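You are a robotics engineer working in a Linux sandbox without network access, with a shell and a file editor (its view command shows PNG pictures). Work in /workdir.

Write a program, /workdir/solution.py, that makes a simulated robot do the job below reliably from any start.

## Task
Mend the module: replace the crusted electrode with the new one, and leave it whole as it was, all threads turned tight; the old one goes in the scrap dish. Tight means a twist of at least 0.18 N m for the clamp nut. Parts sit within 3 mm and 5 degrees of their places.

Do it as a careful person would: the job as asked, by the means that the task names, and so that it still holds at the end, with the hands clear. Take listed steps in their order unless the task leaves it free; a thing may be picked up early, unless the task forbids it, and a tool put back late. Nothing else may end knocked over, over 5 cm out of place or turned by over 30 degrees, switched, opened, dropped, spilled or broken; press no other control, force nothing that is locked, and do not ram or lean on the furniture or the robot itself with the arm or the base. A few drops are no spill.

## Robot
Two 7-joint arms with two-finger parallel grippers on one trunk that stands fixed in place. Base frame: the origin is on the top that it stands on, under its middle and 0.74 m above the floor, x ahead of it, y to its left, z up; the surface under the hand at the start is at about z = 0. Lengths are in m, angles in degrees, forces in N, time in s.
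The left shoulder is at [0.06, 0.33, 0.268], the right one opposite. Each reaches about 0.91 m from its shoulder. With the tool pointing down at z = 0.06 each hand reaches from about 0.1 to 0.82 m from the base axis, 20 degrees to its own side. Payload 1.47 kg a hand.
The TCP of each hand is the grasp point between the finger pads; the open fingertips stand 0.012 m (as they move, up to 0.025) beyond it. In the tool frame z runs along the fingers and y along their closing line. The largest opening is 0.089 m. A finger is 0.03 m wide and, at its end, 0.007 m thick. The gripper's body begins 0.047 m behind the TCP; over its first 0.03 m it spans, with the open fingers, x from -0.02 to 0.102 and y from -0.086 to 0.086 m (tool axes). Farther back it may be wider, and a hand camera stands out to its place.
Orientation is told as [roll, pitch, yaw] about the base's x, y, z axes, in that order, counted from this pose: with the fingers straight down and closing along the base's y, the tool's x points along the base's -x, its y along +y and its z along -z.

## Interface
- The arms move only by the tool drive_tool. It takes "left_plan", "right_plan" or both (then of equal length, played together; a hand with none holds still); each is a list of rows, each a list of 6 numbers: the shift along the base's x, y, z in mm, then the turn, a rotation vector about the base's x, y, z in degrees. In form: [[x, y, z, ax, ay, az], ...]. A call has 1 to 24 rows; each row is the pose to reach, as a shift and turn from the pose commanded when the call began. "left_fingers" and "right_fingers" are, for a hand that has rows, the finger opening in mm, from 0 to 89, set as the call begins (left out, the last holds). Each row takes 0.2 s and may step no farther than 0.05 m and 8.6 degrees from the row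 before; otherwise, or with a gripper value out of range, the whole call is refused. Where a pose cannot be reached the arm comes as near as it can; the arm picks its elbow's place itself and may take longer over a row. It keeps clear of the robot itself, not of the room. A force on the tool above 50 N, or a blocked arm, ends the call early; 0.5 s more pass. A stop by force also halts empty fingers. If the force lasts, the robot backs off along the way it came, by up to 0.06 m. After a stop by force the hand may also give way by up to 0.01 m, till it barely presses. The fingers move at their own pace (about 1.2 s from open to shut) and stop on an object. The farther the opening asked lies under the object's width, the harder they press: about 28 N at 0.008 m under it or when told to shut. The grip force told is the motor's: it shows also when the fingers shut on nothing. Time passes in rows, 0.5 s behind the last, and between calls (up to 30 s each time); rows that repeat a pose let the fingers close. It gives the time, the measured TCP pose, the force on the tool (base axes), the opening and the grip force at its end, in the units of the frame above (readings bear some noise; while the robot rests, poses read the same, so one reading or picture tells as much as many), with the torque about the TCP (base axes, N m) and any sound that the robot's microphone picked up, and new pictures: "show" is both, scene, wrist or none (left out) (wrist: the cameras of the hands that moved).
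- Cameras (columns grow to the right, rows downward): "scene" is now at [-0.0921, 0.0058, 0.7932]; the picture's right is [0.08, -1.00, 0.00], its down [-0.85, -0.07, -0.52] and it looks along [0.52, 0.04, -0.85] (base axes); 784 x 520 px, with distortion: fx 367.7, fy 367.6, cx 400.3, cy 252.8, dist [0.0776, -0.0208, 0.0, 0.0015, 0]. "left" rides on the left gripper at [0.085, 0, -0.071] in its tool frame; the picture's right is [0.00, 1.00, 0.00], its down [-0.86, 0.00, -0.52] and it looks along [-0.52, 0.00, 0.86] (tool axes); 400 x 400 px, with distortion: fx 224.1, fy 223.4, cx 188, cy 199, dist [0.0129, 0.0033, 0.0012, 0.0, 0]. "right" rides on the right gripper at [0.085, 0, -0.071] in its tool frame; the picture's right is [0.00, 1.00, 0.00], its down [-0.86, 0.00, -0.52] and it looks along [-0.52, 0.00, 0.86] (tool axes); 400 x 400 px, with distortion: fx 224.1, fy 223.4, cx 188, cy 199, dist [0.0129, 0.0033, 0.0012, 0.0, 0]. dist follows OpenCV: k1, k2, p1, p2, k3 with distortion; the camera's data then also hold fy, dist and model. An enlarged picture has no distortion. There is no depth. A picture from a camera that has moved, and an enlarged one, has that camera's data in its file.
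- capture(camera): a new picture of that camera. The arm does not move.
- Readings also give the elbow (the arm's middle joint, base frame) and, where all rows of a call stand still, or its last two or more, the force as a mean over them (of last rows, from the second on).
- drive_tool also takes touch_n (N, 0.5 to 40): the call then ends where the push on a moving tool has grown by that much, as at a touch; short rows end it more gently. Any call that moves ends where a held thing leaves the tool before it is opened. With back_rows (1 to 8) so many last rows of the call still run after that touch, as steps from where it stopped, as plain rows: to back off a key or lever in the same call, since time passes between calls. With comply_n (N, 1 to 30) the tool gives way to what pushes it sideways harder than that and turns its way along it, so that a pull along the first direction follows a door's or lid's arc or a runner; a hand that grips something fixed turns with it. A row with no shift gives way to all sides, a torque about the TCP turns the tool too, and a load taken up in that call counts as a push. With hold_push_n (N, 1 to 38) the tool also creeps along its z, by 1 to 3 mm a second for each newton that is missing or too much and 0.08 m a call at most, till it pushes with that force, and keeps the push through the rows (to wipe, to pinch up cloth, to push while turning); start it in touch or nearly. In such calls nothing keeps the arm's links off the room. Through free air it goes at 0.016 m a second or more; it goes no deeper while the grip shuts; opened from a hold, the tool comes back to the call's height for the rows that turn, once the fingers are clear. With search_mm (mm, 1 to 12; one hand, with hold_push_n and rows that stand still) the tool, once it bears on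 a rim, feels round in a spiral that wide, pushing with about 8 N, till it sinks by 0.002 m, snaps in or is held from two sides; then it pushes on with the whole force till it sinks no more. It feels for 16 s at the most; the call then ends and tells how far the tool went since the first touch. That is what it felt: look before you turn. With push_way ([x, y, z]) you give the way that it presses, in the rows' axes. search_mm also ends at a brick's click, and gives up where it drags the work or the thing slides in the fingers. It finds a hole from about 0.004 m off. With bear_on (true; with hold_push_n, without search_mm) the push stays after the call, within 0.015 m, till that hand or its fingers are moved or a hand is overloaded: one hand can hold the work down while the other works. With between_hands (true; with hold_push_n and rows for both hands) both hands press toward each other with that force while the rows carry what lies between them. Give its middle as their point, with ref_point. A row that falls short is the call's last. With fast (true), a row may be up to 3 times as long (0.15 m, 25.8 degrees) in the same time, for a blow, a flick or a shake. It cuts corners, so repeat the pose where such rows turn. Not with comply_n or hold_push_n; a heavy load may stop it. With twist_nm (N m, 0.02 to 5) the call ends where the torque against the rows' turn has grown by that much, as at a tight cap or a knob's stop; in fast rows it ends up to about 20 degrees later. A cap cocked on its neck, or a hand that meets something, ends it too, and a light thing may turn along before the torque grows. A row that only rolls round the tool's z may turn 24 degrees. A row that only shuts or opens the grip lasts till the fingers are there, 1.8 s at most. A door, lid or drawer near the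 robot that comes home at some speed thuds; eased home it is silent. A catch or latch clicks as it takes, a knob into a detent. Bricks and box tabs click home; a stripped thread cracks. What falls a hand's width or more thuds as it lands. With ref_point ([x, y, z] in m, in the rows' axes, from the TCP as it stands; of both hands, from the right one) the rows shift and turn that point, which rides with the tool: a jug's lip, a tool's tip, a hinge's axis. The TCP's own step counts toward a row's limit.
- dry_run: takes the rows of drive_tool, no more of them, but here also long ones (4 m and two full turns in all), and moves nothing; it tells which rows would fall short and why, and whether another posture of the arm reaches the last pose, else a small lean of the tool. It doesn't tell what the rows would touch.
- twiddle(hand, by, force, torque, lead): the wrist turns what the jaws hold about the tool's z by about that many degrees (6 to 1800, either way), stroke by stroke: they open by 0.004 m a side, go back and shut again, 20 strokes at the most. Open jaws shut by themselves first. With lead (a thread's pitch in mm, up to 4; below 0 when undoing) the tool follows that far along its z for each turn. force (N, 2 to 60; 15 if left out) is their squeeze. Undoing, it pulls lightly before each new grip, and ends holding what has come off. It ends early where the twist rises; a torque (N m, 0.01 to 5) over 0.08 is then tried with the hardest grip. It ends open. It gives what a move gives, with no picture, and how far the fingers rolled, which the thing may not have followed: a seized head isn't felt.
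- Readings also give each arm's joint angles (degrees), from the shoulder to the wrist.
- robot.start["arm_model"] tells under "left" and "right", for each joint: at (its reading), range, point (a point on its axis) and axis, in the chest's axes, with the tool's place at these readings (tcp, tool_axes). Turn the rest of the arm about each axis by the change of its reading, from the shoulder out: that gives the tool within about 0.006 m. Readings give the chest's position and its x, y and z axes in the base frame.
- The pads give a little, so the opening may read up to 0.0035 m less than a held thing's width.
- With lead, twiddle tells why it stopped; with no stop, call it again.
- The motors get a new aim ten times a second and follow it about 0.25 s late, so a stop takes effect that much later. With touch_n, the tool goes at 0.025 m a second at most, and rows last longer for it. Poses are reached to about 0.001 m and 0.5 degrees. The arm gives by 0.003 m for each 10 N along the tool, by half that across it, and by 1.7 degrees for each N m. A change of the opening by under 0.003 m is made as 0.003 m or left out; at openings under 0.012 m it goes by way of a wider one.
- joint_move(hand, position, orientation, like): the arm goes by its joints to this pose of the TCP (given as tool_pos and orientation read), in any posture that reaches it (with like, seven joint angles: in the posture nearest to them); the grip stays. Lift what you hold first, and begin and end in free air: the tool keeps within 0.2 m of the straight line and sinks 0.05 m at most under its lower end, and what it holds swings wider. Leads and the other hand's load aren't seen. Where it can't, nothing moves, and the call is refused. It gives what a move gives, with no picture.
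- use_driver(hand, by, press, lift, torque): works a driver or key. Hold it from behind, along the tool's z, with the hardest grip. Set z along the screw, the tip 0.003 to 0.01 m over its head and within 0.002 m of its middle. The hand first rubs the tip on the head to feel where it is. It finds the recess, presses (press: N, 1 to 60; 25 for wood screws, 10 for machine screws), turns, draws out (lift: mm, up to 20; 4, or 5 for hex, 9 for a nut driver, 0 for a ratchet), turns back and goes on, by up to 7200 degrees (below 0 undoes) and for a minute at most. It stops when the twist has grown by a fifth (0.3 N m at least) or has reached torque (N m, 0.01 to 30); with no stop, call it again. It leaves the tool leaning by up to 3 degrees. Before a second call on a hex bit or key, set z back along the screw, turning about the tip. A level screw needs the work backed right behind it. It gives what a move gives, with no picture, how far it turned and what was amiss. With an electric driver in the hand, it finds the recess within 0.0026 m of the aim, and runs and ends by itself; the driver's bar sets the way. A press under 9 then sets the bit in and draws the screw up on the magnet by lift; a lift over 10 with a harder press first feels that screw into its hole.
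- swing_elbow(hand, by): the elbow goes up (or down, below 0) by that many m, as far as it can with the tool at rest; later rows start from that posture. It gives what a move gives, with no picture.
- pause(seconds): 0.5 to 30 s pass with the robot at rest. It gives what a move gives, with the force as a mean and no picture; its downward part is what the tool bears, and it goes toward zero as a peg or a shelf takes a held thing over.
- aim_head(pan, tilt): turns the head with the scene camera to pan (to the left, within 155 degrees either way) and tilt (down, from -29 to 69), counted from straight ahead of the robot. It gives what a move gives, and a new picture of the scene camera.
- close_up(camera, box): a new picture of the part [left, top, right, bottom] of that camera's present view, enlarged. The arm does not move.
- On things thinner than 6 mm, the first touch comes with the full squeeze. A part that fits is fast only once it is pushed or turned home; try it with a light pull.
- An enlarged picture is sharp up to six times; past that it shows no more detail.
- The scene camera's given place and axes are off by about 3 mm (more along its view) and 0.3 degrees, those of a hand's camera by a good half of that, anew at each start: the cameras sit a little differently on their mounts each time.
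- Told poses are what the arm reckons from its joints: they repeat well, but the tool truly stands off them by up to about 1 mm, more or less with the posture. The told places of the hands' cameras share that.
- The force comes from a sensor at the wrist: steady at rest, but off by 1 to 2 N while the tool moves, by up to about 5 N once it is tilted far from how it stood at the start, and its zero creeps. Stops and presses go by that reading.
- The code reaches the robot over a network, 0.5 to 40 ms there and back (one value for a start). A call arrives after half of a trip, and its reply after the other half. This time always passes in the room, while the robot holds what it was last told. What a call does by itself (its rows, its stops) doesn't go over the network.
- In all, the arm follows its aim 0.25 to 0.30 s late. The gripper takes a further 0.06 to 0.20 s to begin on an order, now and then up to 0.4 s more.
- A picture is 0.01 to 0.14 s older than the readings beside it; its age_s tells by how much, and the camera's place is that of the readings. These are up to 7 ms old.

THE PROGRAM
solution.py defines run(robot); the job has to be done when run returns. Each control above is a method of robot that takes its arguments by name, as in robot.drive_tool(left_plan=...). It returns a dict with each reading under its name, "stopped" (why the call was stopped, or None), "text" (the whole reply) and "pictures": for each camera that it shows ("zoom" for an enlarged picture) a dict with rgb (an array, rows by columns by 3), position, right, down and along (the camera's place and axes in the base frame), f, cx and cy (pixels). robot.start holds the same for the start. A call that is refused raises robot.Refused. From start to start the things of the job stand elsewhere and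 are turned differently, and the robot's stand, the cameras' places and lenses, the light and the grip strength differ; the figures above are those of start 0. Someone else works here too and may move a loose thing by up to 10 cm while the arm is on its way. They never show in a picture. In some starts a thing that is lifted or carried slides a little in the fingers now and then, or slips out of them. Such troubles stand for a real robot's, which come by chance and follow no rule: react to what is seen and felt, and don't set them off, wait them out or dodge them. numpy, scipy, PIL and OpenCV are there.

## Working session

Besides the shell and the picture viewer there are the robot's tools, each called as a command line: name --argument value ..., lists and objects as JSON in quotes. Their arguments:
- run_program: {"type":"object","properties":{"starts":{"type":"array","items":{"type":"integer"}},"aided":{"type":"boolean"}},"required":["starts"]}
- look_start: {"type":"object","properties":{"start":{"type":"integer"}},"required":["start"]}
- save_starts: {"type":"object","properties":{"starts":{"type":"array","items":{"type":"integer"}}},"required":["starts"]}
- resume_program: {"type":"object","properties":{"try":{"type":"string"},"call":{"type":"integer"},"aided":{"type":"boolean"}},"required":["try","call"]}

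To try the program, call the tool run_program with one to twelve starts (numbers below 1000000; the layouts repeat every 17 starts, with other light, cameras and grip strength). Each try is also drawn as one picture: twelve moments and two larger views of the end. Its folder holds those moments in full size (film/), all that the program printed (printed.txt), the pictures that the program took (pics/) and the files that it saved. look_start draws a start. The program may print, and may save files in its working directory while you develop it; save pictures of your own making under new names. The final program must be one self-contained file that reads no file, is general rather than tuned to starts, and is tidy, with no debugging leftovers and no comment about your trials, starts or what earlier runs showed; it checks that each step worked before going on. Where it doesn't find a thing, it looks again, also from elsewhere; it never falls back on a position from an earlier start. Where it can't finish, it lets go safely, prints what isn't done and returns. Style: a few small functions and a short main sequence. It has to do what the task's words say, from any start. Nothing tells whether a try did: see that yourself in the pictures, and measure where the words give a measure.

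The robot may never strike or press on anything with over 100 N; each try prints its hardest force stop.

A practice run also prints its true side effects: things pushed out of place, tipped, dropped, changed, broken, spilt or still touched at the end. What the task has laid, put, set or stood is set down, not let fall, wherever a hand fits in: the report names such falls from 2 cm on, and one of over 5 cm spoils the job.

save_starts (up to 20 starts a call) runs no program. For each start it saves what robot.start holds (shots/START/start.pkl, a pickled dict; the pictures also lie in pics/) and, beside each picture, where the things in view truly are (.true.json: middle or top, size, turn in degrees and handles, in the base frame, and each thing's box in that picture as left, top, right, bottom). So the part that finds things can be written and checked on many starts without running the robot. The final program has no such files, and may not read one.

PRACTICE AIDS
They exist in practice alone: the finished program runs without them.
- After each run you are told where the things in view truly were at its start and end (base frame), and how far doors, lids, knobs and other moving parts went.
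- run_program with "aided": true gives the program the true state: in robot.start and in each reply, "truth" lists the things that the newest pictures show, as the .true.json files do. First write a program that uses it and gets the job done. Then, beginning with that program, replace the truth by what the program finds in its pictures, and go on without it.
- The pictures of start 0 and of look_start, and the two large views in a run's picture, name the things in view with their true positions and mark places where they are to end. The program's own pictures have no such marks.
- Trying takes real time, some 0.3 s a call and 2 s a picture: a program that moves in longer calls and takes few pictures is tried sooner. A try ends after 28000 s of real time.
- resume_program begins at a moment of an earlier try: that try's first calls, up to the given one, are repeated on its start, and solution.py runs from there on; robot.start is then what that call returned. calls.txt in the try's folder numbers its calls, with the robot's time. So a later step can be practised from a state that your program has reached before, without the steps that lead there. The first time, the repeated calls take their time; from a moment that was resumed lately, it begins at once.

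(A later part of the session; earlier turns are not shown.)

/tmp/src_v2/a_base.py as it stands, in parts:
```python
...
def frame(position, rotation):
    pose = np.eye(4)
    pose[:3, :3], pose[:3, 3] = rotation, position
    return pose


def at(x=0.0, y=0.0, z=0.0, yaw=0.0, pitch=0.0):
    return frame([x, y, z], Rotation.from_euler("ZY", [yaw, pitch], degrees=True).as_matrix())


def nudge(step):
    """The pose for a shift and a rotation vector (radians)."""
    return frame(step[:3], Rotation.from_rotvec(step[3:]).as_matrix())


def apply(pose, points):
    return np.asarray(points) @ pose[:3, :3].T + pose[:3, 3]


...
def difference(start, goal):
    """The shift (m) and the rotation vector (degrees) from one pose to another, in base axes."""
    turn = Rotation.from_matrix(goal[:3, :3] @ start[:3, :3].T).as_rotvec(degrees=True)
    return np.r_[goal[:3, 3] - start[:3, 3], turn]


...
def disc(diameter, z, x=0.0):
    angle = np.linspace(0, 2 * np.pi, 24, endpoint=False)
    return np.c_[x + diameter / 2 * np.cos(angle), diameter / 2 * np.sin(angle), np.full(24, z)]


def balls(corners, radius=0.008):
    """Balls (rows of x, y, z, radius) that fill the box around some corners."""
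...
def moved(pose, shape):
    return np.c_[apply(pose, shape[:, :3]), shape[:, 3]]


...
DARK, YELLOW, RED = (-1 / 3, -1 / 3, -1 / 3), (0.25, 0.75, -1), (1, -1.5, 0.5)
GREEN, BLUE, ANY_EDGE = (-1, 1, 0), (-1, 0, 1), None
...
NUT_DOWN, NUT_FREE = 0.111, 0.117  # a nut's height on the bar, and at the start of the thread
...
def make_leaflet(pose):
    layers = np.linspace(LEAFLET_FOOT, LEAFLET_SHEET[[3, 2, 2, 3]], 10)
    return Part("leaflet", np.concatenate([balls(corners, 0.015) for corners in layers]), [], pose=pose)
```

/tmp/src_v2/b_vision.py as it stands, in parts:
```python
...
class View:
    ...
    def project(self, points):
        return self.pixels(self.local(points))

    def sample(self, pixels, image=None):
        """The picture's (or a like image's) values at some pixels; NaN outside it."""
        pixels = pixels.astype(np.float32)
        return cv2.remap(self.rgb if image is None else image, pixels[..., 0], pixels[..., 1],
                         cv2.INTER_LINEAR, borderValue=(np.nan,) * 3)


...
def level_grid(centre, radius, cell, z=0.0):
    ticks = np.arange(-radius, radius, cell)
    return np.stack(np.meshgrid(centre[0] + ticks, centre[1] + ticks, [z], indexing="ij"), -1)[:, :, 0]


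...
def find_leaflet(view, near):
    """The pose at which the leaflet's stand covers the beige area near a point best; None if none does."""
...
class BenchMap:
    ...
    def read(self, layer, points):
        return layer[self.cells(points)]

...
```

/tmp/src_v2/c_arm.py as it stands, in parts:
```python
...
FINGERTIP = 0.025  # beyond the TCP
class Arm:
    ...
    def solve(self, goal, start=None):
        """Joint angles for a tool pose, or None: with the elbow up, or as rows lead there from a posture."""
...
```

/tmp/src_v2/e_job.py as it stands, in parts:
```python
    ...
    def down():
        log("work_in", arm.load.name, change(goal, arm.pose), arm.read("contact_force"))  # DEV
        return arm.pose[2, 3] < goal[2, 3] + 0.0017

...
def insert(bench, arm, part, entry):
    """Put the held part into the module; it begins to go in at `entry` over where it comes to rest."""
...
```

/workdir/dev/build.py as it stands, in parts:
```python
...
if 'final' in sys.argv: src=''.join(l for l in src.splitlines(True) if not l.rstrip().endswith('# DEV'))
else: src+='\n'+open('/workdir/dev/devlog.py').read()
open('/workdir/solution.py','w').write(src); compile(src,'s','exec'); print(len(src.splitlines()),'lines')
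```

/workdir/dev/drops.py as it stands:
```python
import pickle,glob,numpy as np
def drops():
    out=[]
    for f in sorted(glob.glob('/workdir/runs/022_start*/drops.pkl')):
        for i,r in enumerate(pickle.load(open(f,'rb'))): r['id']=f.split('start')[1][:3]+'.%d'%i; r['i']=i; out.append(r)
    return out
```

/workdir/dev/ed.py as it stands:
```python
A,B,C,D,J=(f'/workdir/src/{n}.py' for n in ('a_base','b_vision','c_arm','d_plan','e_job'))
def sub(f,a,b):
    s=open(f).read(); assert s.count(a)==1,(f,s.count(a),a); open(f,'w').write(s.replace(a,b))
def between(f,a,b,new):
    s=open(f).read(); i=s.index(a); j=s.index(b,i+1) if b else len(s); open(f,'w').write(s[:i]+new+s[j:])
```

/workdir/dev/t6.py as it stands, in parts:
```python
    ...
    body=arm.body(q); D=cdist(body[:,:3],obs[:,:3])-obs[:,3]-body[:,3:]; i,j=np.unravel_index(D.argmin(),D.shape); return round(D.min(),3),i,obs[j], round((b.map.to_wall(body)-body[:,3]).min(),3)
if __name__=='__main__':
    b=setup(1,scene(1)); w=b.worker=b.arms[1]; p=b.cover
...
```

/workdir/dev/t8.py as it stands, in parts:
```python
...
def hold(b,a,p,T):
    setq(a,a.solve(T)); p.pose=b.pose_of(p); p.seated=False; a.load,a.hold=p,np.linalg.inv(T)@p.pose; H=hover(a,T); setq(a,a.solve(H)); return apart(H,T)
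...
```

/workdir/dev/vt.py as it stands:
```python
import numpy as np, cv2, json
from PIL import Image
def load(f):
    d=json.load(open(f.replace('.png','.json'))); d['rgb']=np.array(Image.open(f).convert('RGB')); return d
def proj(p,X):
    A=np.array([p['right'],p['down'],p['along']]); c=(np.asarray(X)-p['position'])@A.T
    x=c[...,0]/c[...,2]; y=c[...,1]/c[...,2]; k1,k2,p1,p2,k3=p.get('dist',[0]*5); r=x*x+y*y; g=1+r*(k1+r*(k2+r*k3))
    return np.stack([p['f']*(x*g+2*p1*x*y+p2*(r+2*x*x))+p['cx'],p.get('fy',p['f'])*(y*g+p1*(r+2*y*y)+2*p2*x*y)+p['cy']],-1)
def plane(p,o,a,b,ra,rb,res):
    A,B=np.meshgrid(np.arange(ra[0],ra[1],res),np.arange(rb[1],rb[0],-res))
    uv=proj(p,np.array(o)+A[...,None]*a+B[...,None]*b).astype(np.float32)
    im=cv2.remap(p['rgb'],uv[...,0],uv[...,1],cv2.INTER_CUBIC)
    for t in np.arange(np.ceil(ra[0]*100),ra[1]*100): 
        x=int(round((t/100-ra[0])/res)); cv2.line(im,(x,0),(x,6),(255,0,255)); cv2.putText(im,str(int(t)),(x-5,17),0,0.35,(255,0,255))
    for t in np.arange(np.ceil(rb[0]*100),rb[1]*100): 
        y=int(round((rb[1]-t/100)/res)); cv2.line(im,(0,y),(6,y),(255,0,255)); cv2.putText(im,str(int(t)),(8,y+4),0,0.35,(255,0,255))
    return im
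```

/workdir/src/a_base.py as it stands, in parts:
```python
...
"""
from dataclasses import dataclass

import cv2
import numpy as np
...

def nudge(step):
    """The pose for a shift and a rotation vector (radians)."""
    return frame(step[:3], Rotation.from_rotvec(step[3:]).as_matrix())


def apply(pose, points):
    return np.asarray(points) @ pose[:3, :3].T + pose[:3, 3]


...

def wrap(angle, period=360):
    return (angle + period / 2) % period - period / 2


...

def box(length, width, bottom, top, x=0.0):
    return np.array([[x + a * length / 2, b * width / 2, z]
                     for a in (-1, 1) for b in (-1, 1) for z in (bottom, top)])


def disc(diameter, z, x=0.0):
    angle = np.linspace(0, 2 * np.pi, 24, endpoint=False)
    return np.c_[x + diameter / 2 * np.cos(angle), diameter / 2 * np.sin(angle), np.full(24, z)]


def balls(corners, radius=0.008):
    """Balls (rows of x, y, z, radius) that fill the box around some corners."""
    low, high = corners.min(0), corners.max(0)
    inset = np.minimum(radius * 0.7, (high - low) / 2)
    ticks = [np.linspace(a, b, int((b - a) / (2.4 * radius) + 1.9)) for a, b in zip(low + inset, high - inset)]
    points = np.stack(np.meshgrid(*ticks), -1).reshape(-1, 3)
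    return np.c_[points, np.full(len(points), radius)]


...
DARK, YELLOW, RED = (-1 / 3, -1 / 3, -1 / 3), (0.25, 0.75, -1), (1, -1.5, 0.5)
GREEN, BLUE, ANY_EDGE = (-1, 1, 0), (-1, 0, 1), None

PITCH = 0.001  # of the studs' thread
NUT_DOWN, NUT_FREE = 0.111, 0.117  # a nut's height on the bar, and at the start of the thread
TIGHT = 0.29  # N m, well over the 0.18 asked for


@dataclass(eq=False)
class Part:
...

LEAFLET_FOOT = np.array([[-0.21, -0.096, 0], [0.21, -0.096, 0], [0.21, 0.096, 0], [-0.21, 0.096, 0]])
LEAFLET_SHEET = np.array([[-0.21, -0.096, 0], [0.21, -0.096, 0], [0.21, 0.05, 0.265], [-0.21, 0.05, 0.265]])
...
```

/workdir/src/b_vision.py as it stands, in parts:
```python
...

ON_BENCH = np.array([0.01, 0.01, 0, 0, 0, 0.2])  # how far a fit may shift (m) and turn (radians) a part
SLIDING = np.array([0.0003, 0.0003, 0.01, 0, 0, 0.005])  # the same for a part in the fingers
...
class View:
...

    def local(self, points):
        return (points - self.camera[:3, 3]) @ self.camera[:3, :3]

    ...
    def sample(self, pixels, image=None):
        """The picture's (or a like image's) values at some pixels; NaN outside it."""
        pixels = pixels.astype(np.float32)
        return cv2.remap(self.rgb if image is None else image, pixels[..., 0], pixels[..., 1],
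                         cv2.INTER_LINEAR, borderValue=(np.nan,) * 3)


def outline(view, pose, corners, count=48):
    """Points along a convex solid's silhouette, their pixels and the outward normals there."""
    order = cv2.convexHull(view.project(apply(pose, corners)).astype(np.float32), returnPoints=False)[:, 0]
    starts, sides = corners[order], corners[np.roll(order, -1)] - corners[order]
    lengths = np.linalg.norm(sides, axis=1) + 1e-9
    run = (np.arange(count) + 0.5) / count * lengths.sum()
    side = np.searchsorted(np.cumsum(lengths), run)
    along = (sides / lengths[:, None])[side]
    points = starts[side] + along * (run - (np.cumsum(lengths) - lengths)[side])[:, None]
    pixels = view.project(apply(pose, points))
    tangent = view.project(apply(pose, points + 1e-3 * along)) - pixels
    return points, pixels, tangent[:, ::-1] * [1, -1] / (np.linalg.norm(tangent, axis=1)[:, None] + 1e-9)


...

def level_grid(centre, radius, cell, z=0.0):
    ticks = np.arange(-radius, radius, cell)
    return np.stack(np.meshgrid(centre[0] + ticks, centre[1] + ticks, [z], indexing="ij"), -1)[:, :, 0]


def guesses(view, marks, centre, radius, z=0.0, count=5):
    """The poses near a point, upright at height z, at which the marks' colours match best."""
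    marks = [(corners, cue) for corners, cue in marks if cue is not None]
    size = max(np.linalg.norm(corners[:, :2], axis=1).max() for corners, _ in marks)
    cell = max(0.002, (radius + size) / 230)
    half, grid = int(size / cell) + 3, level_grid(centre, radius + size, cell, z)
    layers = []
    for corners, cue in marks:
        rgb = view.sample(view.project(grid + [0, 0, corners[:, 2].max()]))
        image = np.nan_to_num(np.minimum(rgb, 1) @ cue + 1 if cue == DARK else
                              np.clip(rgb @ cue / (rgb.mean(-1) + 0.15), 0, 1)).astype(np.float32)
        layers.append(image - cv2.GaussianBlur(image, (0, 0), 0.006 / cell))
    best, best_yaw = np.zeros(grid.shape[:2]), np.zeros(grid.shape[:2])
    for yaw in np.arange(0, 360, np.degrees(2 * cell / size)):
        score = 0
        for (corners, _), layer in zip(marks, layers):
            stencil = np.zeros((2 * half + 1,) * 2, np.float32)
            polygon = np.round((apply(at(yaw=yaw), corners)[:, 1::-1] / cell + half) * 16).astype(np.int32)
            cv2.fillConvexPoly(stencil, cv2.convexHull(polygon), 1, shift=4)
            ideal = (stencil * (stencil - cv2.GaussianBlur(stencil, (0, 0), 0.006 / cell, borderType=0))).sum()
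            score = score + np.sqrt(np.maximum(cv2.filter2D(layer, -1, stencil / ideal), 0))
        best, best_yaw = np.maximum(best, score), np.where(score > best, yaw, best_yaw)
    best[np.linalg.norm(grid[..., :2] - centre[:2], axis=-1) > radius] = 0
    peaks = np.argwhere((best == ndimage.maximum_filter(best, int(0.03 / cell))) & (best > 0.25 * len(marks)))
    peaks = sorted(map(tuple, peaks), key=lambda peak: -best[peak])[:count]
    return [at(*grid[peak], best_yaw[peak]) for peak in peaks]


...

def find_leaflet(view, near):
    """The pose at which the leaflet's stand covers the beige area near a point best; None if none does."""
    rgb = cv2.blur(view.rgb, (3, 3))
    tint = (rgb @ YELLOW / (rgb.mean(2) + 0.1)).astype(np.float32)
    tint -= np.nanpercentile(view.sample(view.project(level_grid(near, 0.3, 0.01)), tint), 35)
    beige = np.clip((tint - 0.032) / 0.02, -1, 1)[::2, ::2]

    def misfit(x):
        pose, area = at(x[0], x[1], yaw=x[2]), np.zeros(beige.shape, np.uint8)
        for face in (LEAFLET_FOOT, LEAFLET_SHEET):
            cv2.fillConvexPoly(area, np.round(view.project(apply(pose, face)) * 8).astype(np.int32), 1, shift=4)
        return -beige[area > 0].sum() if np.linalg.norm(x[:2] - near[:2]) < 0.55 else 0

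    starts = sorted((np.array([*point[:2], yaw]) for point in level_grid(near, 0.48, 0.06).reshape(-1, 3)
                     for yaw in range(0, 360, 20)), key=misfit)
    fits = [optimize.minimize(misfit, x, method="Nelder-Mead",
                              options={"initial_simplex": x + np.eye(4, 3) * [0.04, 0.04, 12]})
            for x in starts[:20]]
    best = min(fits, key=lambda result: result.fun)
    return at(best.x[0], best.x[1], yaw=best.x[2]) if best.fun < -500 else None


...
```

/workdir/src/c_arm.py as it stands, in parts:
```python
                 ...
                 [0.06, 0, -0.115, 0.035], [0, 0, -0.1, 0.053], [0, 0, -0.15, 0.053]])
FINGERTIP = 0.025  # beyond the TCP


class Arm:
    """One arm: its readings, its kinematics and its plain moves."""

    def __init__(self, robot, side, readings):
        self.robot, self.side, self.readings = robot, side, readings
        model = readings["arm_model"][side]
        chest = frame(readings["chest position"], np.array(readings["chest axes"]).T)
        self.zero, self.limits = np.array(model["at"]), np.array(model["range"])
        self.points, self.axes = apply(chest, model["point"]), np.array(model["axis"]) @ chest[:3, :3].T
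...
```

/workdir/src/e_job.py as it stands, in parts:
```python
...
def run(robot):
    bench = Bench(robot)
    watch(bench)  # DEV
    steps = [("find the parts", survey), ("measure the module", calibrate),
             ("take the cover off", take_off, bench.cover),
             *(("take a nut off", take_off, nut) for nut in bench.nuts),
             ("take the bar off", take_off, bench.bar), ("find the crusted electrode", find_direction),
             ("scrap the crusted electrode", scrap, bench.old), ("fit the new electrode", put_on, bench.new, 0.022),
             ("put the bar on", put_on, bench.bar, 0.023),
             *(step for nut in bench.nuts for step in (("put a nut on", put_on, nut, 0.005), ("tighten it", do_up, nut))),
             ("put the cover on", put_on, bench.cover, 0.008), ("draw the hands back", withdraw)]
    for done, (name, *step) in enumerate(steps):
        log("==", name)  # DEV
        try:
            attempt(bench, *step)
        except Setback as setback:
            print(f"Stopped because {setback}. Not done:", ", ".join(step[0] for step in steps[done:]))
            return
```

View /tmp/m.png

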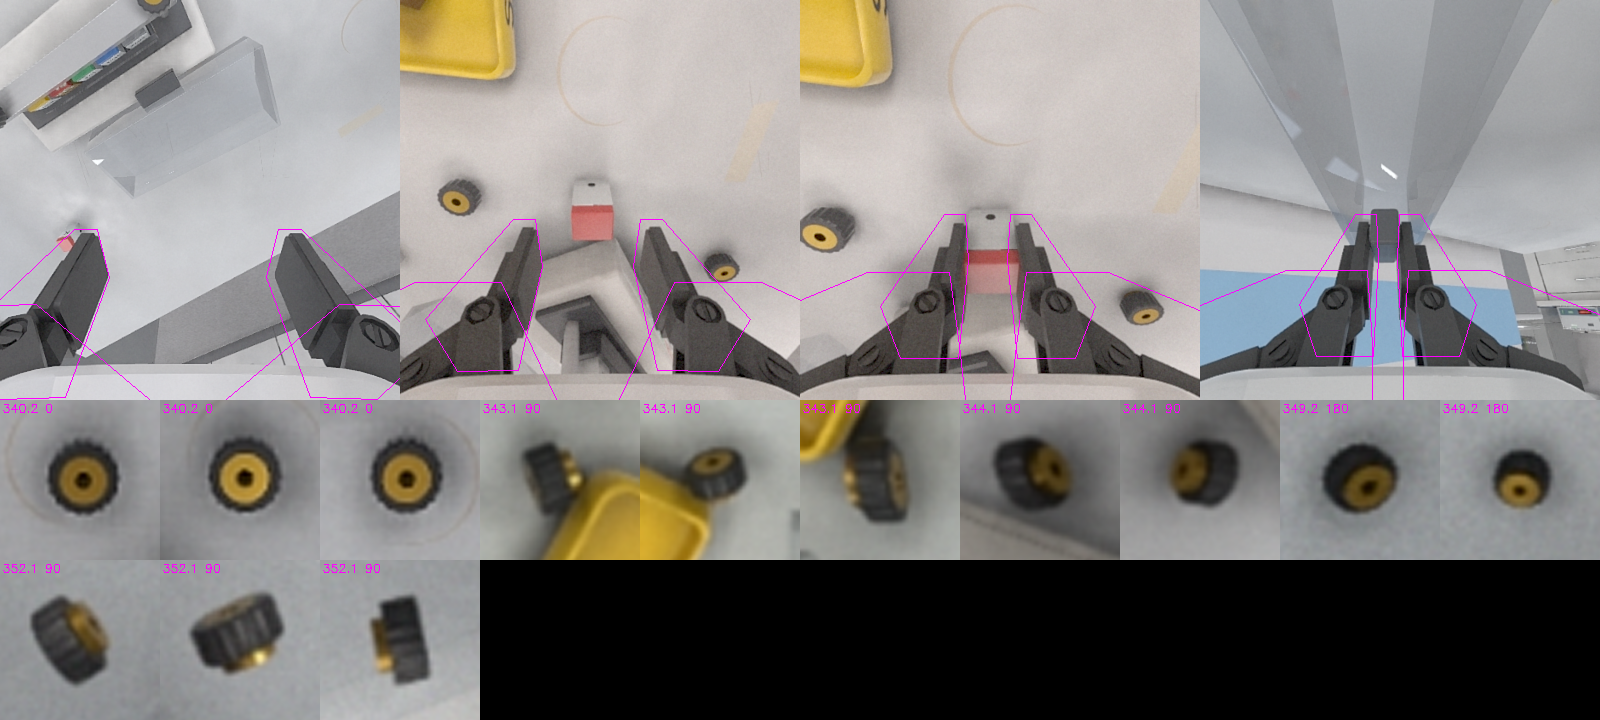

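```bash
cd /workdir && cat > /tmp/e.py <<'EOF'
import sys; sys.path.insert(0,'/workdir/dev')
from ed import *
sub(A,'''def wrap(angle''','''def tilt_of(pose):
    """The angle between a pose's z axis and straight up."""
    return np.degrees(np.arccos(np.clip(pose[2, 2], -1, 1)))


def wrap(angle''')
sub(A,'''def box(length''','''def displaced(pose, change):
    """A pose shifted (m) and turned (a rotation vector in degrees) along the base axes."""
    return frame(pose[:3, 3] + change[:3], Rotation.from_rotvec(change[3:], degrees=True).as_matrix() @ pose[:3, :3])


def matches(one, other, distance, angle):
    change = difference(one, other)
    return np.linalg.norm(change[:3]) < distance and np.linalg.norm(change[3:]) < angle


def box(length''')
between(A,'def nudge(','def apply(','')
between(A,'def disc(','def balls(','''def disc(diameter, z, x=0.0):
    """A flat face that looks up; with its points reversed it looks down."""
    angle = np.linspace(0, 2 * np.pi, 24, endpoint=False)
    return np.c_[x + diameter / 2 * np.cos(angle), diameter / 2 * np.sin(angle), np.full(24, z)]


''')
between(A,'@dataclass','LEAFLET_FOOT =','''# The ways in which a part can lie, from upright to upside down.
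UPRIGHT, ON_SIDE, UPSIDE_DOWN = at(), at(yaw=-90) @ at(pitch=90) @ at(yaw=90), at(pitch=180)
ON_END = at(pitch=90)


@dataclass(eq=False)
class Part:
    name: str
    shape: np.ndarray  # balls that fill it
    marks: list  # what a camera sees of it: (corners of a convex solid or of a face, cue)
    knob: np.ndarray = None  # corners of the box that the fingers may take
    seat: np.ndarray = None  # its place in the module's frame
    ways: tuple = (UPRIGHT,)
    seated: bool = False
    round: bool = False
    pose: np.ndarray = None  # when it is not seated
    lost: bool = False  # then the pose is where it was last known to be

    @property
    def corners(self):
        return np.concatenate([corners for corners, _ in self.marks])

    def resting(self, way):
        """Its pose when it lies in some way on the origin, with its first mark over that."""
        middle = apply(way, self.marks[0][0]).mean(0)
        return at(*-middle[:2], -apply(way, self.corners)[:, 2].min()) @ way

    def width(self, hold):
        """Its width between the fingers, given its pose in the tool's frame."""
        return np.ptp(self.knob, axis=0)[np.argmax(np.abs(hold[1, :3]))]


def make_module():
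    solids = [box(0.24, 0.11, 0, 0.045), box(0.2, 0.04, 0.045, 0.099), *(box(0, 0, 0.1, 0.122, x) for x in STUDS)]
    return Part("module", np.concatenate([balls(solid) for solid in solids]), [(box(0.214, 0.0498, 0.045, 0.051), DARK)])


def make_cover():
    hood, handle = box(0.22, 0.056, 0, 0.092), box(0.0475, 0.0138, 0.092, 0.11)
    return Part("cover", np.r_[balls(hood), balls(handle)], [(handle, DARK), (hood, ANY_EDGE)],
                box(0.0475, 0.014, 0.094, 0.11), at(z=0.046), (UPRIGHT, ON_SIDE), seated=True)


def make_nut(x):
    ring = np.r_[disc(0.0276, 0.004), disc(0.0276, 0.016)]
    marks = [(disc(0.0182, 0.016), YELLOW), (disc(0.0182, 0)[::-1], YELLOW), (ring, DARK)]
    return Part("nut", balls(disc(0.028, 0.008)), marks, box(0.0276, 0.0276, 0.0015, 0.016),
                at(x, z=NUT_DOWN), (UPRIGHT, ON_SIDE, UPSIDE_DOWN), seated=True, round=True)


def make_bar():
    body = box(0.2, 0.02, 0, 0.012)
    return Part("bar", balls(body), [(body, ANY_EDGE)] + [(disc(0.0072, 0.012, x), DARK) for x in STUDS],
                box(0.2, 0.02, 0.001, 0.012), at(z=0.099), (UPRIGHT, ON_SIDE), seated=True)


def make_electrode(name, x, cap, body=ANY_EDGE, seated=True):
    marks = [(box(0.0221, 0.026, 0.04, 0.046), cap), (box(0.0221, 0.026, 0, 0.046), body)]
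    return Part(name, balls(marks[1][0]), marks, box(0.022, 0.026, 0.023, 0.046), at(x, z=0.053),
                (UPRIGHT, ON_SIDE, ON_END, UPSIDE_DOWN), seated)


def make_dish():
    corners = box(0.11, 0.09, 0, 0.025)
    return Part("dish", balls(corners), [(corners, YELLOW)])


''')
sub(A,'''GREEN, BLUE, ANY_EDGE = (-1, 1, 0), (-1, 0, 1), None

''','''GREEN, BLUE, BROWN, ANY_EDGE = (-1, 1, 0), (-1, 0, 1), (1, 0, -1), None

STUDS = (-0.088, 0.088)  # their places along the module
''')
sub(A,'''TIGHT = 0.29  # N m, well over the 0.18 asked for


''','''TIGHT = 0.29  # N m, well over the 0.18 asked for

''')

between(B,'ON_BENCH = ','    def local(','''# How far a fit may shift (m) and turn (radians) a thing along the base axes, or a camera on its mount.
ON_BENCH = np.array([0.01, 0.01, 0, 0, 0, 0.2])
TUMBLED = np.array([0.01, 0.01, 0.005, 0.1, 0.1, 0.2])
SLIDING = np.array([0.0003, 0.0003, 0.01, 0, 0, 0.005])
MOUNT = np.array([0.002, 0.002, 0.002, 0.004, 0.004, 0.004])
WIDE = (8, 6, 5, 4, 3, 2, 1, 0.6, 0.6)


class View:
    """A picture, with its colours relative to the bench, and the camera that took it."""

    def __init__(self, picture, correction=np.eye(4), tool=None, hidden=()):
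        """tool: the pose of the hand that the camera rides on; hidden: outlines of what that covers."""
        axes = np.array([picture["right"], picture["down"], picture["along"]]).T
        self.camera = frame(picture["position"], Rotation.from_matrix(axes).as_matrix()) @ correction
        self.focal = np.array([picture["f"], picture.get("fy", picture["f"])])
        self.centre = np.array([picture["cx"], picture["cy"]])
        self.distortion = picture.get("dist", np.zeros(5))
        rgb = picture["rgb"].astype(np.float32)
        grey = rgb.mean(2)
        low, high = np.percentile(grey, [45, 90])
        self.rgb, self.tool = rgb / np.median(rgb[(grey >= low) & (grey <= high)], axis=0), tool
        for polygon in hidden:
            cv2.fillPoly(self.rgb, [self.project(apply(tool, polygon)).round().astype(np.int32)], (np.nan,) * 3)

''')
sub(B,'NaN outside it.','NaN where nothing is seen.')
between(B,'def outline(','def level_grid(','''def faces_away(view, corners):
    local = view.local(corners)
    normal = np.cross(local[1] - local[0], local[2] - local[1])
    return np.ptp(local @ normal) < 1e-12 and local[0] @ normal > 0


def outline(view, corners, count=48):
    """Points along a convex solid's silhouette, and the outward normals at their pixels."""
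    order = cv2.convexHull(view.project(corners).astype(np.float32), returnPoints=False)[:, 0]
    starts, sides = corners[order], corners[np.roll(order, -1)] - corners[order]
    lengths = np.linalg.norm(sides, axis=1) + 1e-9
    run = (np.arange(count) + 0.5) / count * lengths.sum()
    side = np.searchsorted(np.cumsum(lengths), run)
    along = (sides / lengths[:, None])[side]
    points = starts[side] + along * (run - (np.cumsum(lengths) - lengths)[side])[:, None]
    tangent = view.project(points + 1e-3 * along) - view.project(points)
    return points, tangent[:, ::-1] * [1, -1] / (np.linalg.norm(tangent, axis=1)[:, None] + 1e-9)


def edges(view, pixels, normals, span, cue):
    """How far along each normal the cue's edge lies (pixels), how clear it is (0 to 1), and if it is in view."""
    ticks = np.linspace(-1, 1, 33)
    offsets, half = ticks * span[:, None], np.maximum(span[:, None] / 6, 0.7)
    inner, outer = (view.sample(pixels[:, None] + (offsets + side)[..., None] * normals[:, None])
                    for side in (-half, half))
    step = np.abs(inner - outer).mean(-1) if cue is None else (inner - outer) @ cue
    in_view, step = np.isfinite(step[:, 16]), np.nan_to_num(step)
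    best = np.argmax(step * (1 - 0.3 * ticks ** 2), axis=1)[:, None]
    peak = np.take_along_axis(step, best, 1)
    weight = np.maximum(step - 0.6 * peak, 0) * (np.abs(np.arange(33) - best) <= 8)
    clear = np.clip(peak[:, 0] / 0.06 - 0.3, 0, 1) * in_view
    return (weight * offsets).sum(1) / (weight.sum(1) + 1e-9), clear, in_view


def fit(views, marks, guess, freedom=ON_BENCH, mount=np.zeros(6), spans=WIDE[2:]):
    """Pull the marks' silhouettes onto the edges in the views, searching within narrowing spans (mm).

    Gives the pose, the share of the outlines that each view shows there, and the camera's correction.
    """
    stiffness, shift = np.maximum(np.r_[freedom, mount], 1e-7) ** -2, np.zeros(12)
    units = np.repeat([1, np.degrees(1)], 3)
    for span in spans:
        pose, tilt = displaced(guess, shift[:6] * units), np.linalg.inv(displaced(at(), shift[6:] * units))
        normal, rhs, found, sought = np.diag(stiffness), -stiffness * shift, *np.zeros((2, len(views)))
        for (index, view), (corners, cue) in product(enumerate(views), marks):
            if faces_away(view, apply(pose, corners)):
                continue
            points, normals = outline(view, apply(pose, corners))
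            local = apply(tilt, view.local(points))
            pixels, per_mm = view.pixels(local), view.focal[0] * 1e-3 / np.maximum(local[:, 2], 0.02)
            reach = np.maximum(span * per_mm, 1.5)
            error, clear, in_view = edges(view, pixels, normals, reach, cue)
            pull = 1e5 * ((view.pixels(local + 1e-5 * np.eye(3)[:, None]) - pixels) * normals).sum(2).T
            level = pull @ view.camera[:3, :3].T
            slope = np.c_[level, np.cross(points - pose[:3, 3], level), -pull, np.cross(pull, local)]
            weight = clear / (1 + (error / reach * (1.5 if span > 2 else 3)) ** 2)
            normal, rhs = normal + slope.T @ (slope * weight[:, None]), rhs + slope.T @ (weight * error)
            found[index] += (clear * (np.abs(error) < np.maximum(0.7, 0.5 * per_mm))).sum()
            sought[index] += (0.3 + 0.7 * in_view).sum()
        shift = shift + np.linalg.solve(normal, rhs)
    return displaced(guess, shift[:6] * units), found / np.maximum(sought, 1), displaced(at(), shift[6:] * units)


''')
sub(A,'from dataclasses import dataclass\n','from dataclasses import dataclass\nfrom itertools import product\n')
sub(C,'''FINGERTIP = 0.025  # beyond the TCP

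''','''FINGERTIP = 0.025  # beyond the TCP


def hand_outlines(gap):
    """What the fingers and the gripper's body cover in the hand camera's picture, in the tool's frame."""
    tip, side = FINGERTIP - 0.013 * (gap / 0.089) ** 2, gap / 2 - 0.0005
    finger = np.array([[-0.016, side, -0.06], [-0.016, side, tip], [0.016, side, tip], [0.016, side + 0.009, tip],
                       [0.016, side + 0.015, tip - 0.036], [0.021, side + 0.022, tip - 0.04], [0.021, 0.08, -0.047]])
    return [finger, finger * [1, -1, 1], box(0.046, 0.16, -0.048, -0.048)[[0, 2, 6, 4]]]

''')
EOF
python3 /tmp/e.py; cat > dev/lib2.py <<'EOF'
import sys,time,pickle; sys.path.insert(0,'/workdir/dev')
from drops import *
from vt import load
def log(*a): pass
exec(''.join(open(f'/workdir/src/{n}.py').read() for n in ('a_base','b_vision','c_arm')))
np.set_printoptions(suppress=True,precision=3,linewidth=200)
def tool_of(p):
    A=np.array([p['right'],p['down'],p['along']]).T; C=frame(p['position'],A)
    M=frame([.085,0,-.071],np.array([[0,1,0],[-.857,0,-.515],[-.515,0,.857]]).T); return C@np.linalg.inv(M)
def show(v):
    return np.ascontiguousarray((np.clip(np.nan_to_num(v.rgb,nan=0)*.7+np.isnan(v.rgb)*[.3,0,.3],0,1)*255).astype(np.uint8))
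def draw(im,v,marks,pose,col=(0,255,0)):
    for c,_ in marks:
        if not faces_away(v,apply(pose,c)): cv2.polylines(im,[(cv2.convexHull(v.project(apply(pose,c)).astype(np.float32))*16).astype(np.int32)],True,col,1,cv2.LINE_AA,4)
def save(ims,n):
    ims=list(ims)+[0*ims[0]]*(-len(ims)%n); cv2.imwrite('/tmp/m.png',np.vstack([np.hstack(ims[i:i+n]) for i in range(0,len(ims),n)])[...,::-1])
EOF
cat > /tmp/v.py <<'EOF'
import sys; sys.path.insert(0,'/workdir/dev')
from lib2 import *
P='/workdir/runs/021_start303/pics/'
save([show(View(p,np.eye(4),tool_of(p),hand_outlines(g))) for p,g in ((drops()[0]['views'][0][0],.089),(load(P+'287_left.png'),.056),(load(P+'292_left.png'),.026),(load('/workdir/runs/021_start304/pics/579_left.png'),.014))],4)
EOF
python3 /tmp/v.py
```

```text
(no output)
```

View /tmp/m.png

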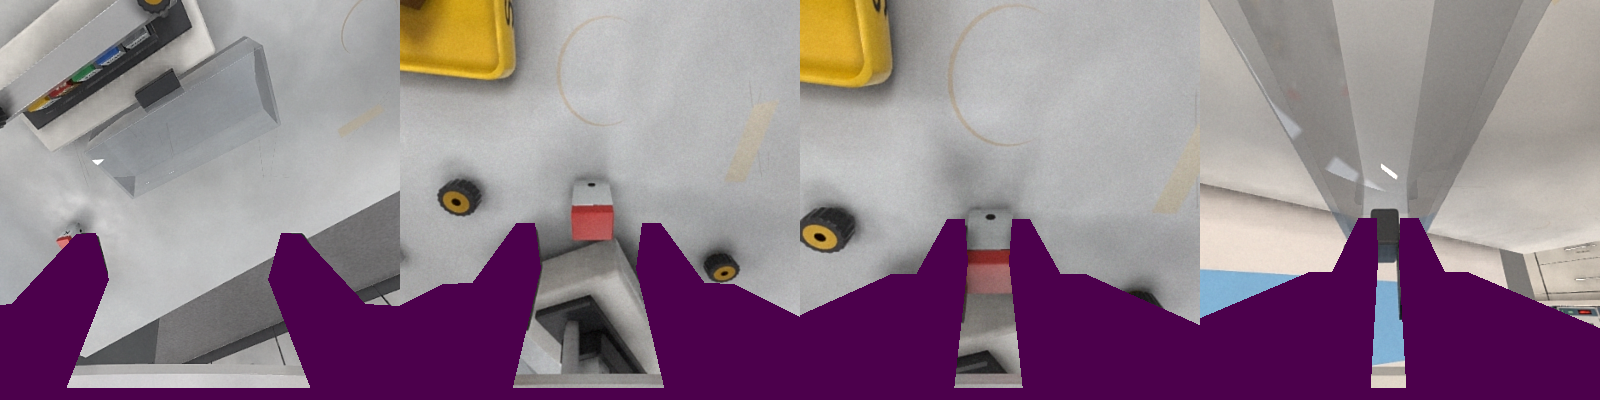

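```bash
cd /workdir && cat > /tmp/e.py <<'EOF'
import sys; sys.path.insert(0,'/workdir/dev')
from ed import *
sub(C,'gap / 2 - 0.0005','gap / 2 - 0.001')
sub(C,'[0.021, 0.08, -0.047]])','[0.021, 0.08, -0.06]])')
sub(C,'box(0.046, 0.16, -0.048, -0.048)','box(0.056, 0.16, -0.048, -0.048)')
between(B,'def guesses(','def find_leaflet(','''def features(image, cue, cell):
    """Layers for matching a mark in a top view: the cue's local contrast, or the directions of the edges."""
    if cue is not None:
        return [np.nan_to_num(image) - cv2.GaussianBlur(np.nan_to_num(image), (0, 0), 0.006 / cell, borderType=0)]
    dx, dy = np.nan_to_num(np.gradient(cv2.GaussianBlur(image, (5, 5), 1)))
    return [layer / (dx ** 2 + dy ** 2 + 0.012 ** 2) for layer in (dx ** 2 - dy ** 2, 2 * dx * dy)]


def guesses(view, marks, centre, radius, count=5):
    """The level poses near a point, at its height, at which the marks match best as seen from above."""
    marks = [(corners, cue) for corners, cue in marks if np.ptp(corners[:, :2], axis=0).min() > 0.003
             and (np.ptp(corners[:, 2]) > 0.003 or cv2.contourArea(np.float32(corners[:, :2]), True) > 0)]
    size = max(np.linalg.norm(corners[:, :2], axis=1).max() for corners, _ in marks)
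    cell = max(0.002, (radius + size) / 180)
    half, grid = int(size / cell) + 4, level_grid(centre, radius + size, cell, centre[2])
    layers = []
    for corners, cue in marks:
        rgb = view.sample(view.project(grid + [0, 0, corners[:, 2].mean() if cue else corners[:, 2].max()]))
        image = (rgb.mean(-1) if cue is None else np.minimum(rgb, 1) @ cue + 1 if cue == DARK else
                 np.clip(rgb @ cue / (rgb.mean(-1) + 0.15), 0, 1))
        layers.append(features(np.float32(image), cue, cell))
    best, best_yaw = np.zeros(grid.shape[:2]), np.zeros(grid.shape[:2])
    for yaw in np.arange(0, 360, np.degrees(2 * cell / size)):
        score = 0
        for (corners, cue), seen in zip(marks, layers):
            stencil = np.zeros((2 * half + 1,) * 2, np.float32)
            polygon = np.round((apply(at(yaw=yaw), corners)[:, 1::-1] / cell + half) * 16).astype(np.int32)
            ideal = features(cv2.fillConvexPoly(stencil, cv2.convexHull(polygon), 1, shift=4), cue, cell)
            kernels = [stencil] if cue else ideal
            match = sum(cv2.filter2D(layer, -1, kernel) for layer, kernel in zip(seen, kernels))
            score = score + np.sqrt(np.maximum(match / np.vdot(ideal, kernels), 0))
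        best, best_yaw = np.maximum(best, score), np.where(score > best, yaw, best_yaw)
    best[np.linalg.norm(grid - centre, axis=-1) > radius] = 0
    peaks = np.argwhere((best == ndimage.maximum_filter(best, int(0.03 / cell))) & (best > 0.2 * len(marks)))
    peaks = sorted(map(tuple, peaks), key=lambda peak: -best[peak])[:count]
    return [at(*grid[peak], best_yaw[peak]) for peak in peaks]


def find(view, marks, rest, centre, radius):
    """Where a part that rests in a given way may be near a point: (share of its outlines found, pose)."""
    spots = guesses(view, [(apply(rest, corners), cue) for corners, cue in marks], centre, radius)
    fits = [fit([view], marks, spot @ at(yaw=yaw) @ rest, spans=WIDE) for spot in spots for yaw in (0, 90, 180, 270)]
    return [(shares[0], pose) for pose, shares, _ in fits]


''')
EOF
python3 /tmp/e.py; cat > dev/f1.py <<'EOF'
from lib2 import *
def make(n): return {'cover':make_cover,'bar':make_bar,'nut':lambda:make_nut(0),'crusted electrode':lambda:make_electrode(n,0,RED,BROWN),'new electrode':lambda:make_electrode(n,0,RED)}[n]()
def case(r):
    part=make(r['name']); V=[View(p,r['corr'],T,hand_outlines(g)) for p,T,g in r['views']]
    mod=make_module(); others=[moved(r['module'],mod.shape)]
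    P=[None,make_cover(),make_bar(),make_dish(),make_nut(0),make_nut(0),make('new electrode'),make('new electrode')]
    idx={0:1,1:4,2:5,3:2,4:6,5:7}[r['i']]
    for k in range(1,8):
        if k!=idx and not r['seated'][k] and r['poses'][k] is not None and k!=1: others.append(moved(r['poses'][k],P[k].shape))
    if len(r['poses'])>8: others.append(moved(r['poses'][8],make_leaflet(None).shape))
    if idx==4: others.append(moved(r['module']@at(.088,z=.111),P[4].shape))
    return part,V,np.concatenate(others)
def search(part,V,taken,r):
    hits=[]
    for v in V:
        for way in part.ways:
            for z,c,rad in [(0,r['release'],.3)]+([(.045,r['module'],.13),(.1,r['module'],.13)] if 'hi' in sys.argv else []):
                hits+=find(v,part.marks,part.resting(way),np.r_[c[:2,3],z],rad)
    free=lambda p:(cdist([apply(p,part.corners).mean(0)],taken[:,:3])).min()>0.011
    hits=sorted([h for h in hits if free(h[1])],key=lambda h:-h[0])
    keep=[]
    for s,p in hits:
        if not any(matches(p,q,.004,10) for q in keep): keep.append(p)
    out=[]
    for p in keep[:14]:
        q,s,_=fit(V,part.marks,p,TUMBLED,spans=WIDE); 
        if free(q): out.append((np.sort(s)[-2:].mean(),q,s))
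    return sorted(out,key=lambda h:-h[0])
if __name__=='__main__':
  ims=[]
  for r in drops():
    t=r['t']
    if not t or t['centre'][2]<0 or sys.argv[1] not in r['name'] and sys.argv[1]!='all': continue
    t0=time.time(); part,V,taken=case(r); out=search(part,V,taken,r)
    c=lambda p:(lambda k:(k.min(0)+k.max(0))/2)(apply(p,part.corners))
    ok=[np.linalg.norm(c(p)-t['centre'])<.005 and abs(tilt_of(p)-t['tilt']%(180 if r['name']=='bar' else 360))<12 for s,p,_ in out]
    line=f"{r['id']} {r['name'][:7]:7s} tilt {t['tilt']:3d} z {t['centre'][2]:.3f} d {np.linalg.norm(t['centre'][:2]-r['release'][:2,3]):.2f} nv {len(V)} {'OK ' if ok and ok[0] else 'BAD'}"
    if out: s,p,ss=out[0]; line+=f" {s:.2f} {ss.round(2)} err {np.round(1000*(c(p)-t['centre']))} tilt {tilt_of(p):.0f} next-wrong {max([o[0] for o,k in zip(out,ok) if not k]+[0]):.2f} right {max([o[0] for o,k in zip(out,ok) if k]+[0]):.2f}"
    print(line,'%.0fs'%(time.time()-t0),flush=True)
    if not(ok and ok[0]):
        for v in V:
            im=show(v); out and draw(im,v,part.marks,out[0][1]); cv2.circle(im,v.project(np.array(t['centre'])).astype(int),3,(255,0,255)); cv2.putText(im,r['id'],(3,15),0,.5,(255,0,255)); ims.append(im[:330])
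  ims and save(ims[:16],4)
EOF
cd dev && timeout 550 python3 f1.py all
```

```text
340.0 cover   tilt  76 z 0.041 d 0.03 nv 3 BAD 0.64 [0.64 0.64 0.64] err [ 2.  9. -5.] tilt 76 next-wrong 0.64 right 0.00 14s
340.2 nut     tilt   0 z 0.008 d 0.01 nv 3 OK  0.95 [0.9  0.96 0.95] err [ 0. -0. -1.] tilt 1 next-wrong 0.90 right 0.95 4s
340.3 bar     tilt   0 z 0.006 d 0.13 nv 3 OK  0.92 [0.97 0.86 0.83] err [ 0.  1. -1.] tilt 5 next-wrong 0.63 right 0.92 12s
340.4 crusted tilt   0 z 0.068 d 0.02 nv 3 BAD 0.40 [0.11 0.69 0.02] err [-17.  13. -46.] tilt 84 next-wrong 0.40 right 0.00 9s
340.5 new ele tilt  90 z 0.011 d 0.08 nv 3 OK  0.83 [0.74 0.92 0.72] err [-0. -1.  0.] tilt 82 next-wrong 0.55 right 0.83 12s
341.0 cover   tilt  90 z 0.028 d 0.08 nv 3 OK  0.67 [0.8  0.54 0.37] err [ 1.  3. -2.] tilt 91 next-wrong 0.42 right 0.67 14s
341.1 nut     tilt  90 z 0.014 d 0.07 nv 3 BAD 0.37 [0.45 0.   0.3 ] err [133. 256.   2.] tilt 163 next-wrong 0.37 right 0.00 4s
341.2 nut     tilt  90 z 0.014 d 0.36 nv 3 BAD 0.30 [0.41 0.2  0.  ] err [ 34. 533.   1.] tilt 84 next-wrong 0.30 right 0.00 4s
341.3 bar     tilt  90 z 0.010 d 0.01 nv 3 BAD 0.47 [0.23 0.57 0.38] err [-235.   96.   -9.] tilt 3 next-wrong 0.47 right 0.00 11s
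341.4 crusted tilt  90 z 0.013 d 0.03 nv 3 OK  0.56 [0.55 0.57 0.46] err [ 1.  1. -2.] tilt 90 next-wrong 0.31 right 0.56 9s
341.5 new ele tilt  90 z 0.011 d 0.06 nv 3 OK  0.81 [0.74 0.89 0.73] err [-0.  2.  0.] tilt 86 next-wrong 0.77 right 0.81 12s
342.0 cover   tilt  90 z 0.028 d 0.06 nv 3 BAD 0.40 [0.56 0.23 0.25] err [ 2.  6. -1.] tilt 85 next-wrong 0.40 right 0.00 15s
342.1 nut     tilt   0 z 0.008 d 0.12 nv 3 BAD 0.96 [1.   0.88 0.93] err [ 0. -1. -1.] tilt 175 next-wrong 0.96 right 0.96 4s
343.0 cover   tilt   0 z 0.055 d 0.01 nv 3 OK  0.90 [0.89 0.83 0.9 ] err [-0. -0. -2.] tilt 0 next-wrong 0.30 right 0.90 15s
343.1 nut     tilt  90 z 0.014 d 0.10 nv 3 OK  0.61 [0.3  0.73 0.5 ] err [-1. -1. -4.] tilt 100 next-wrong 0.25 right 0.61 4s
343.3 bar     tilt   0 z 0.006 d 0.19 nv 3 BAD 0.66 [0.5  0.43 0.82] err [-195. -286.   -2.] tilt 65 next-wrong 0.66 right 0.00 11s
343.4 crusted tilt  90 z 0.013 d 0.08 nv 3 OK  0.77 [0.72 0.81 0.63] err [ 0.  0. -1.] tilt 89 next-wrong 0.51 right 0.77 9s
344.0 cover   tilt   0 z 0.055 d 0.01 nv 3 OK  0.94 [0.95 0.94 0.9 ] err [ 1. -0. -2.] tilt 0 next-wrong 0.44 right 0.94 14s
344.1 nut     tilt  90 z 0.014 d 0.19 nv 3 BAD 0.58 [0.59 0.   0.57] err [-4.  3. -9.] tilt 174 next-wrong 0.58 right 0.00 4s
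344.2 nut     tilt   0 z 0.008 d 0.60 nv 3 BAD 0.25 [0.  0.5 0. ] err [-515.  514.    6.] tilt 84 next-wrong 0.25 right 0.00 4s
344.3 bar     tilt   0 z 0.006 d 0.01 nv 3 OK  0.87 [0.93 0.78 0.81] err [ 1.  1. -1.] tilt 2 next-wrong 0.49 right 0.87 12s
344.4 crusted tilt  90 z 0.011 d 0.14 nv 3 OK  0.73 [0.48 0.81 0.66] err [ 2. -0.  1.] tilt 88 next-wrong 0.53 right 0.73 9s
345.0 cover   tilt  90 z 0.028 d 0.04 nv 3 OK  0.58 [0.64 0.5  0.51] err [-1.  4. -2.] tilt 90 next-wrong 0.51 right 0.58 14s
346.0 cover   tilt  90 z 0.028 d 0.10 nv 3 BAD 0.57 [0.64 0.51 0.26] err [ 7. -4. -2.] tilt 89 next-wrong 0.57 right 0.00 14s
347.0 cover   tilt   0 z 0.055 d 0.02 nv 3 OK  0.81 [0.84 0.77 0.76] err [-1.  1. -2.] tilt 0 next-wrong 0.31 right 0.81 14s
347.1 nut     tilt   0 z 0.053 d 0.06 nv 3 BAD 0.50 [0.45 0.13 0.56] err [  0. -20. -37.] tilt 84 next-wrong 0.50 right 0.00 4s
347.2 nut     tilt   0 z 0.008 d 0.13 nv 3 BAD 0.98 [1.   0.96 0.8 ] err [-2.  1. -1.] tilt 172 next-wrong 0.98 right 0.96 4s
347.3 bar     tilt   0 z 0.006 d 0.00 nv 3 OK  0.91 [0.94 0.88 0.87] err [-0.  1. -1.] tilt 5 next-wrong 0.56 right 0.91 11s
347.4 crusted tilt  90 z 0.013 d 0.10 nv 3 OK  0.68 [0.5  0.77 0.59] err [ 1. -0.  1.] tilt 95 next-wrong 0.61 right 0.68 9s
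347.5 new ele tilt  90 z 0.011 d 0.15 nv 3 BAD 0.53 [0.64 0.   0.43] err [ 43. -10.   3.] tilt 115 next-wrong 0.53 right 0.33 11s
349.0 cover   tilt  90 z 0.028 d 0.13 nv 3 BAD 0.59 [0.65 0.38 0.52] err [-5.  9. -1.] tilt 91 next-wrong 0.59 right 0.00 13s
349.1 nut     tilt   0 z 0.119 d 0.00 nv 3 BAD 0.30 [0.22 0.1  0.37] err [-21. -88. -90.] tilt 86 next-wrong 0.30 right 0.00 3s
349.2 nut     tilt 180 z 0.008 d 0.16 nv 3 OK  1.00 [0. 1. 1.] err [-1. -0. -3.] tilt 176 next-wrong 0.89 right 1.00 4s
349.3 bar     tilt  90 z 0.010 d 0.07 nv 3 BAD 0.66 [0.39 0.4  0.91] err [ 3. -0.  2.] tilt 76 next-wrong 0.66 right 0.53 11s
349.4 crusted tilt  90 z 0.011 d 0.22 nv 3 BAD 0.74 [0.74 0.66 0.74] err [-162.  384.   48.] tilt 178 next-wrong 0.74 right 0.00 9s
352.0 cover   tilt  90 z 0.028 d 0.04 nv 3 OK  0.64 [0.6  0.59 0.67] err [ 3.  0. -2.] tilt 90 next-wrong 0.41 right 0.64 14s
352.1 nut     tilt  90 z 0.070 d 0.03 nv 3 BAD 0.41 [0.7  0.12 0.02] err [ -5.  13. -38.] tilt 106 next-wrong 0.41 right 0.00 3s
352.2 nut     tilt   0 z 0.125 d 0.00 nv 3 BAD 0.27 [0.05 0.   0.5 ] err [ 174.  229. -106.] tilt 88 next-wrong 0.27 right 0.00 3s
352.3 bar     tilt   0 z 0.062 d 0.00 nv 3 BAD 0.46 [0.42 0.29 0.49] err [ -5.  28. -50.] tilt 97 next-wrong 0.46 right 0.00 11s
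352.4 crusted tilt 123 z 0.028 d 0.29 nv 3 BAD 0.49 [0.66 0.32 0.  ] err [-120.  471.    0.] tilt 79 next-wrong 0.49 right 0.00 9s
353.0 cover   tilt  76 z 0.040 d 0.04 nv 3 BAD 0.64 [0.66 0.61 0.63] err [ 3.  8. -4.] tilt 77 next-wrong 0.64 right 0.00 13s
353.1 nut     tilt   0 z 0.008 d 0.16 nv 3 BAD 0.93 [0.   0.99 0.88] err [-2. -1. -2.] tilt 171 next-wrong 0.93 right 0.93 3s
353.2 nut     tilt 180 z 0.008 d 0.09 nv 3 OK  1.00 [0.99 1.   1.  ] err [-1. -1. -3.] tilt 178 next-wrong 0.90 right 1.00 3s
353.3 bar     tilt 180 z 0.006 d 0.06 nv 3 OK  0.90 [0.58 0.99 0.81] err [ 0. -0. -2.] tilt 1 next-wrong 0.52 right 0.90 11s
353.4 crusted tilt  90 z 0.011 d 0.12 nv 3 OK  0.83 [0.93 0.74 0.65] err [-2. -2. -4.] tilt 87 next-wrong 0.61 right 0.83 8s
355.0 cover   tilt  90 z 0.028 d 0.29 nv 3 BAD 0.27 [0.11 0.07 0.43] err [-539. -155.   -9.] tilt 91 next-wrong 0.27 right 0.00 13s
355.1 nut     tilt  90 z 0.014 d 0.30 nv 3 OK  0.47 [0.   0.94 0.  ] err [-1.  0. -3.] tilt 87 next-wrong 0.42 right 0.47 3s
355.2 nut     tilt 180 z 0.008 d 0.17 nv 3 OK  0.93 [0.87 0.93 0.94] err [ 2.  1. -4.] tilt 178 next-wrong 0.78 right 0.93 3s
355.3 bar     tilt   0 z 0.006 d 0.01 nv 3 OK  0.84 [0.7  0.8  0.89] err [-0. -0. -2.] tilt 4 next-wrong 0.70 right 0.84 11s
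355.4 crusted tilt  64 z 0.019 d 0.16 nv 3 BAD 0.49 [0.   0.5  0.48] err [  2. -36.   4.] tilt 94 next-wrong 0.49 right 0.00 8s
355.5 new ele tilt  90 z 0.013 d 0.32 nv 3 BAD 0.35 [0.   0.12 0.59] err [   3. -621.   15.] tilt 11 next-wrong 0.35 right 0.00 11s
```

```bash
cd /workdir/dev && timeout 550 python3 f1.py cover > /dev/null
```

```text
(no output)
```

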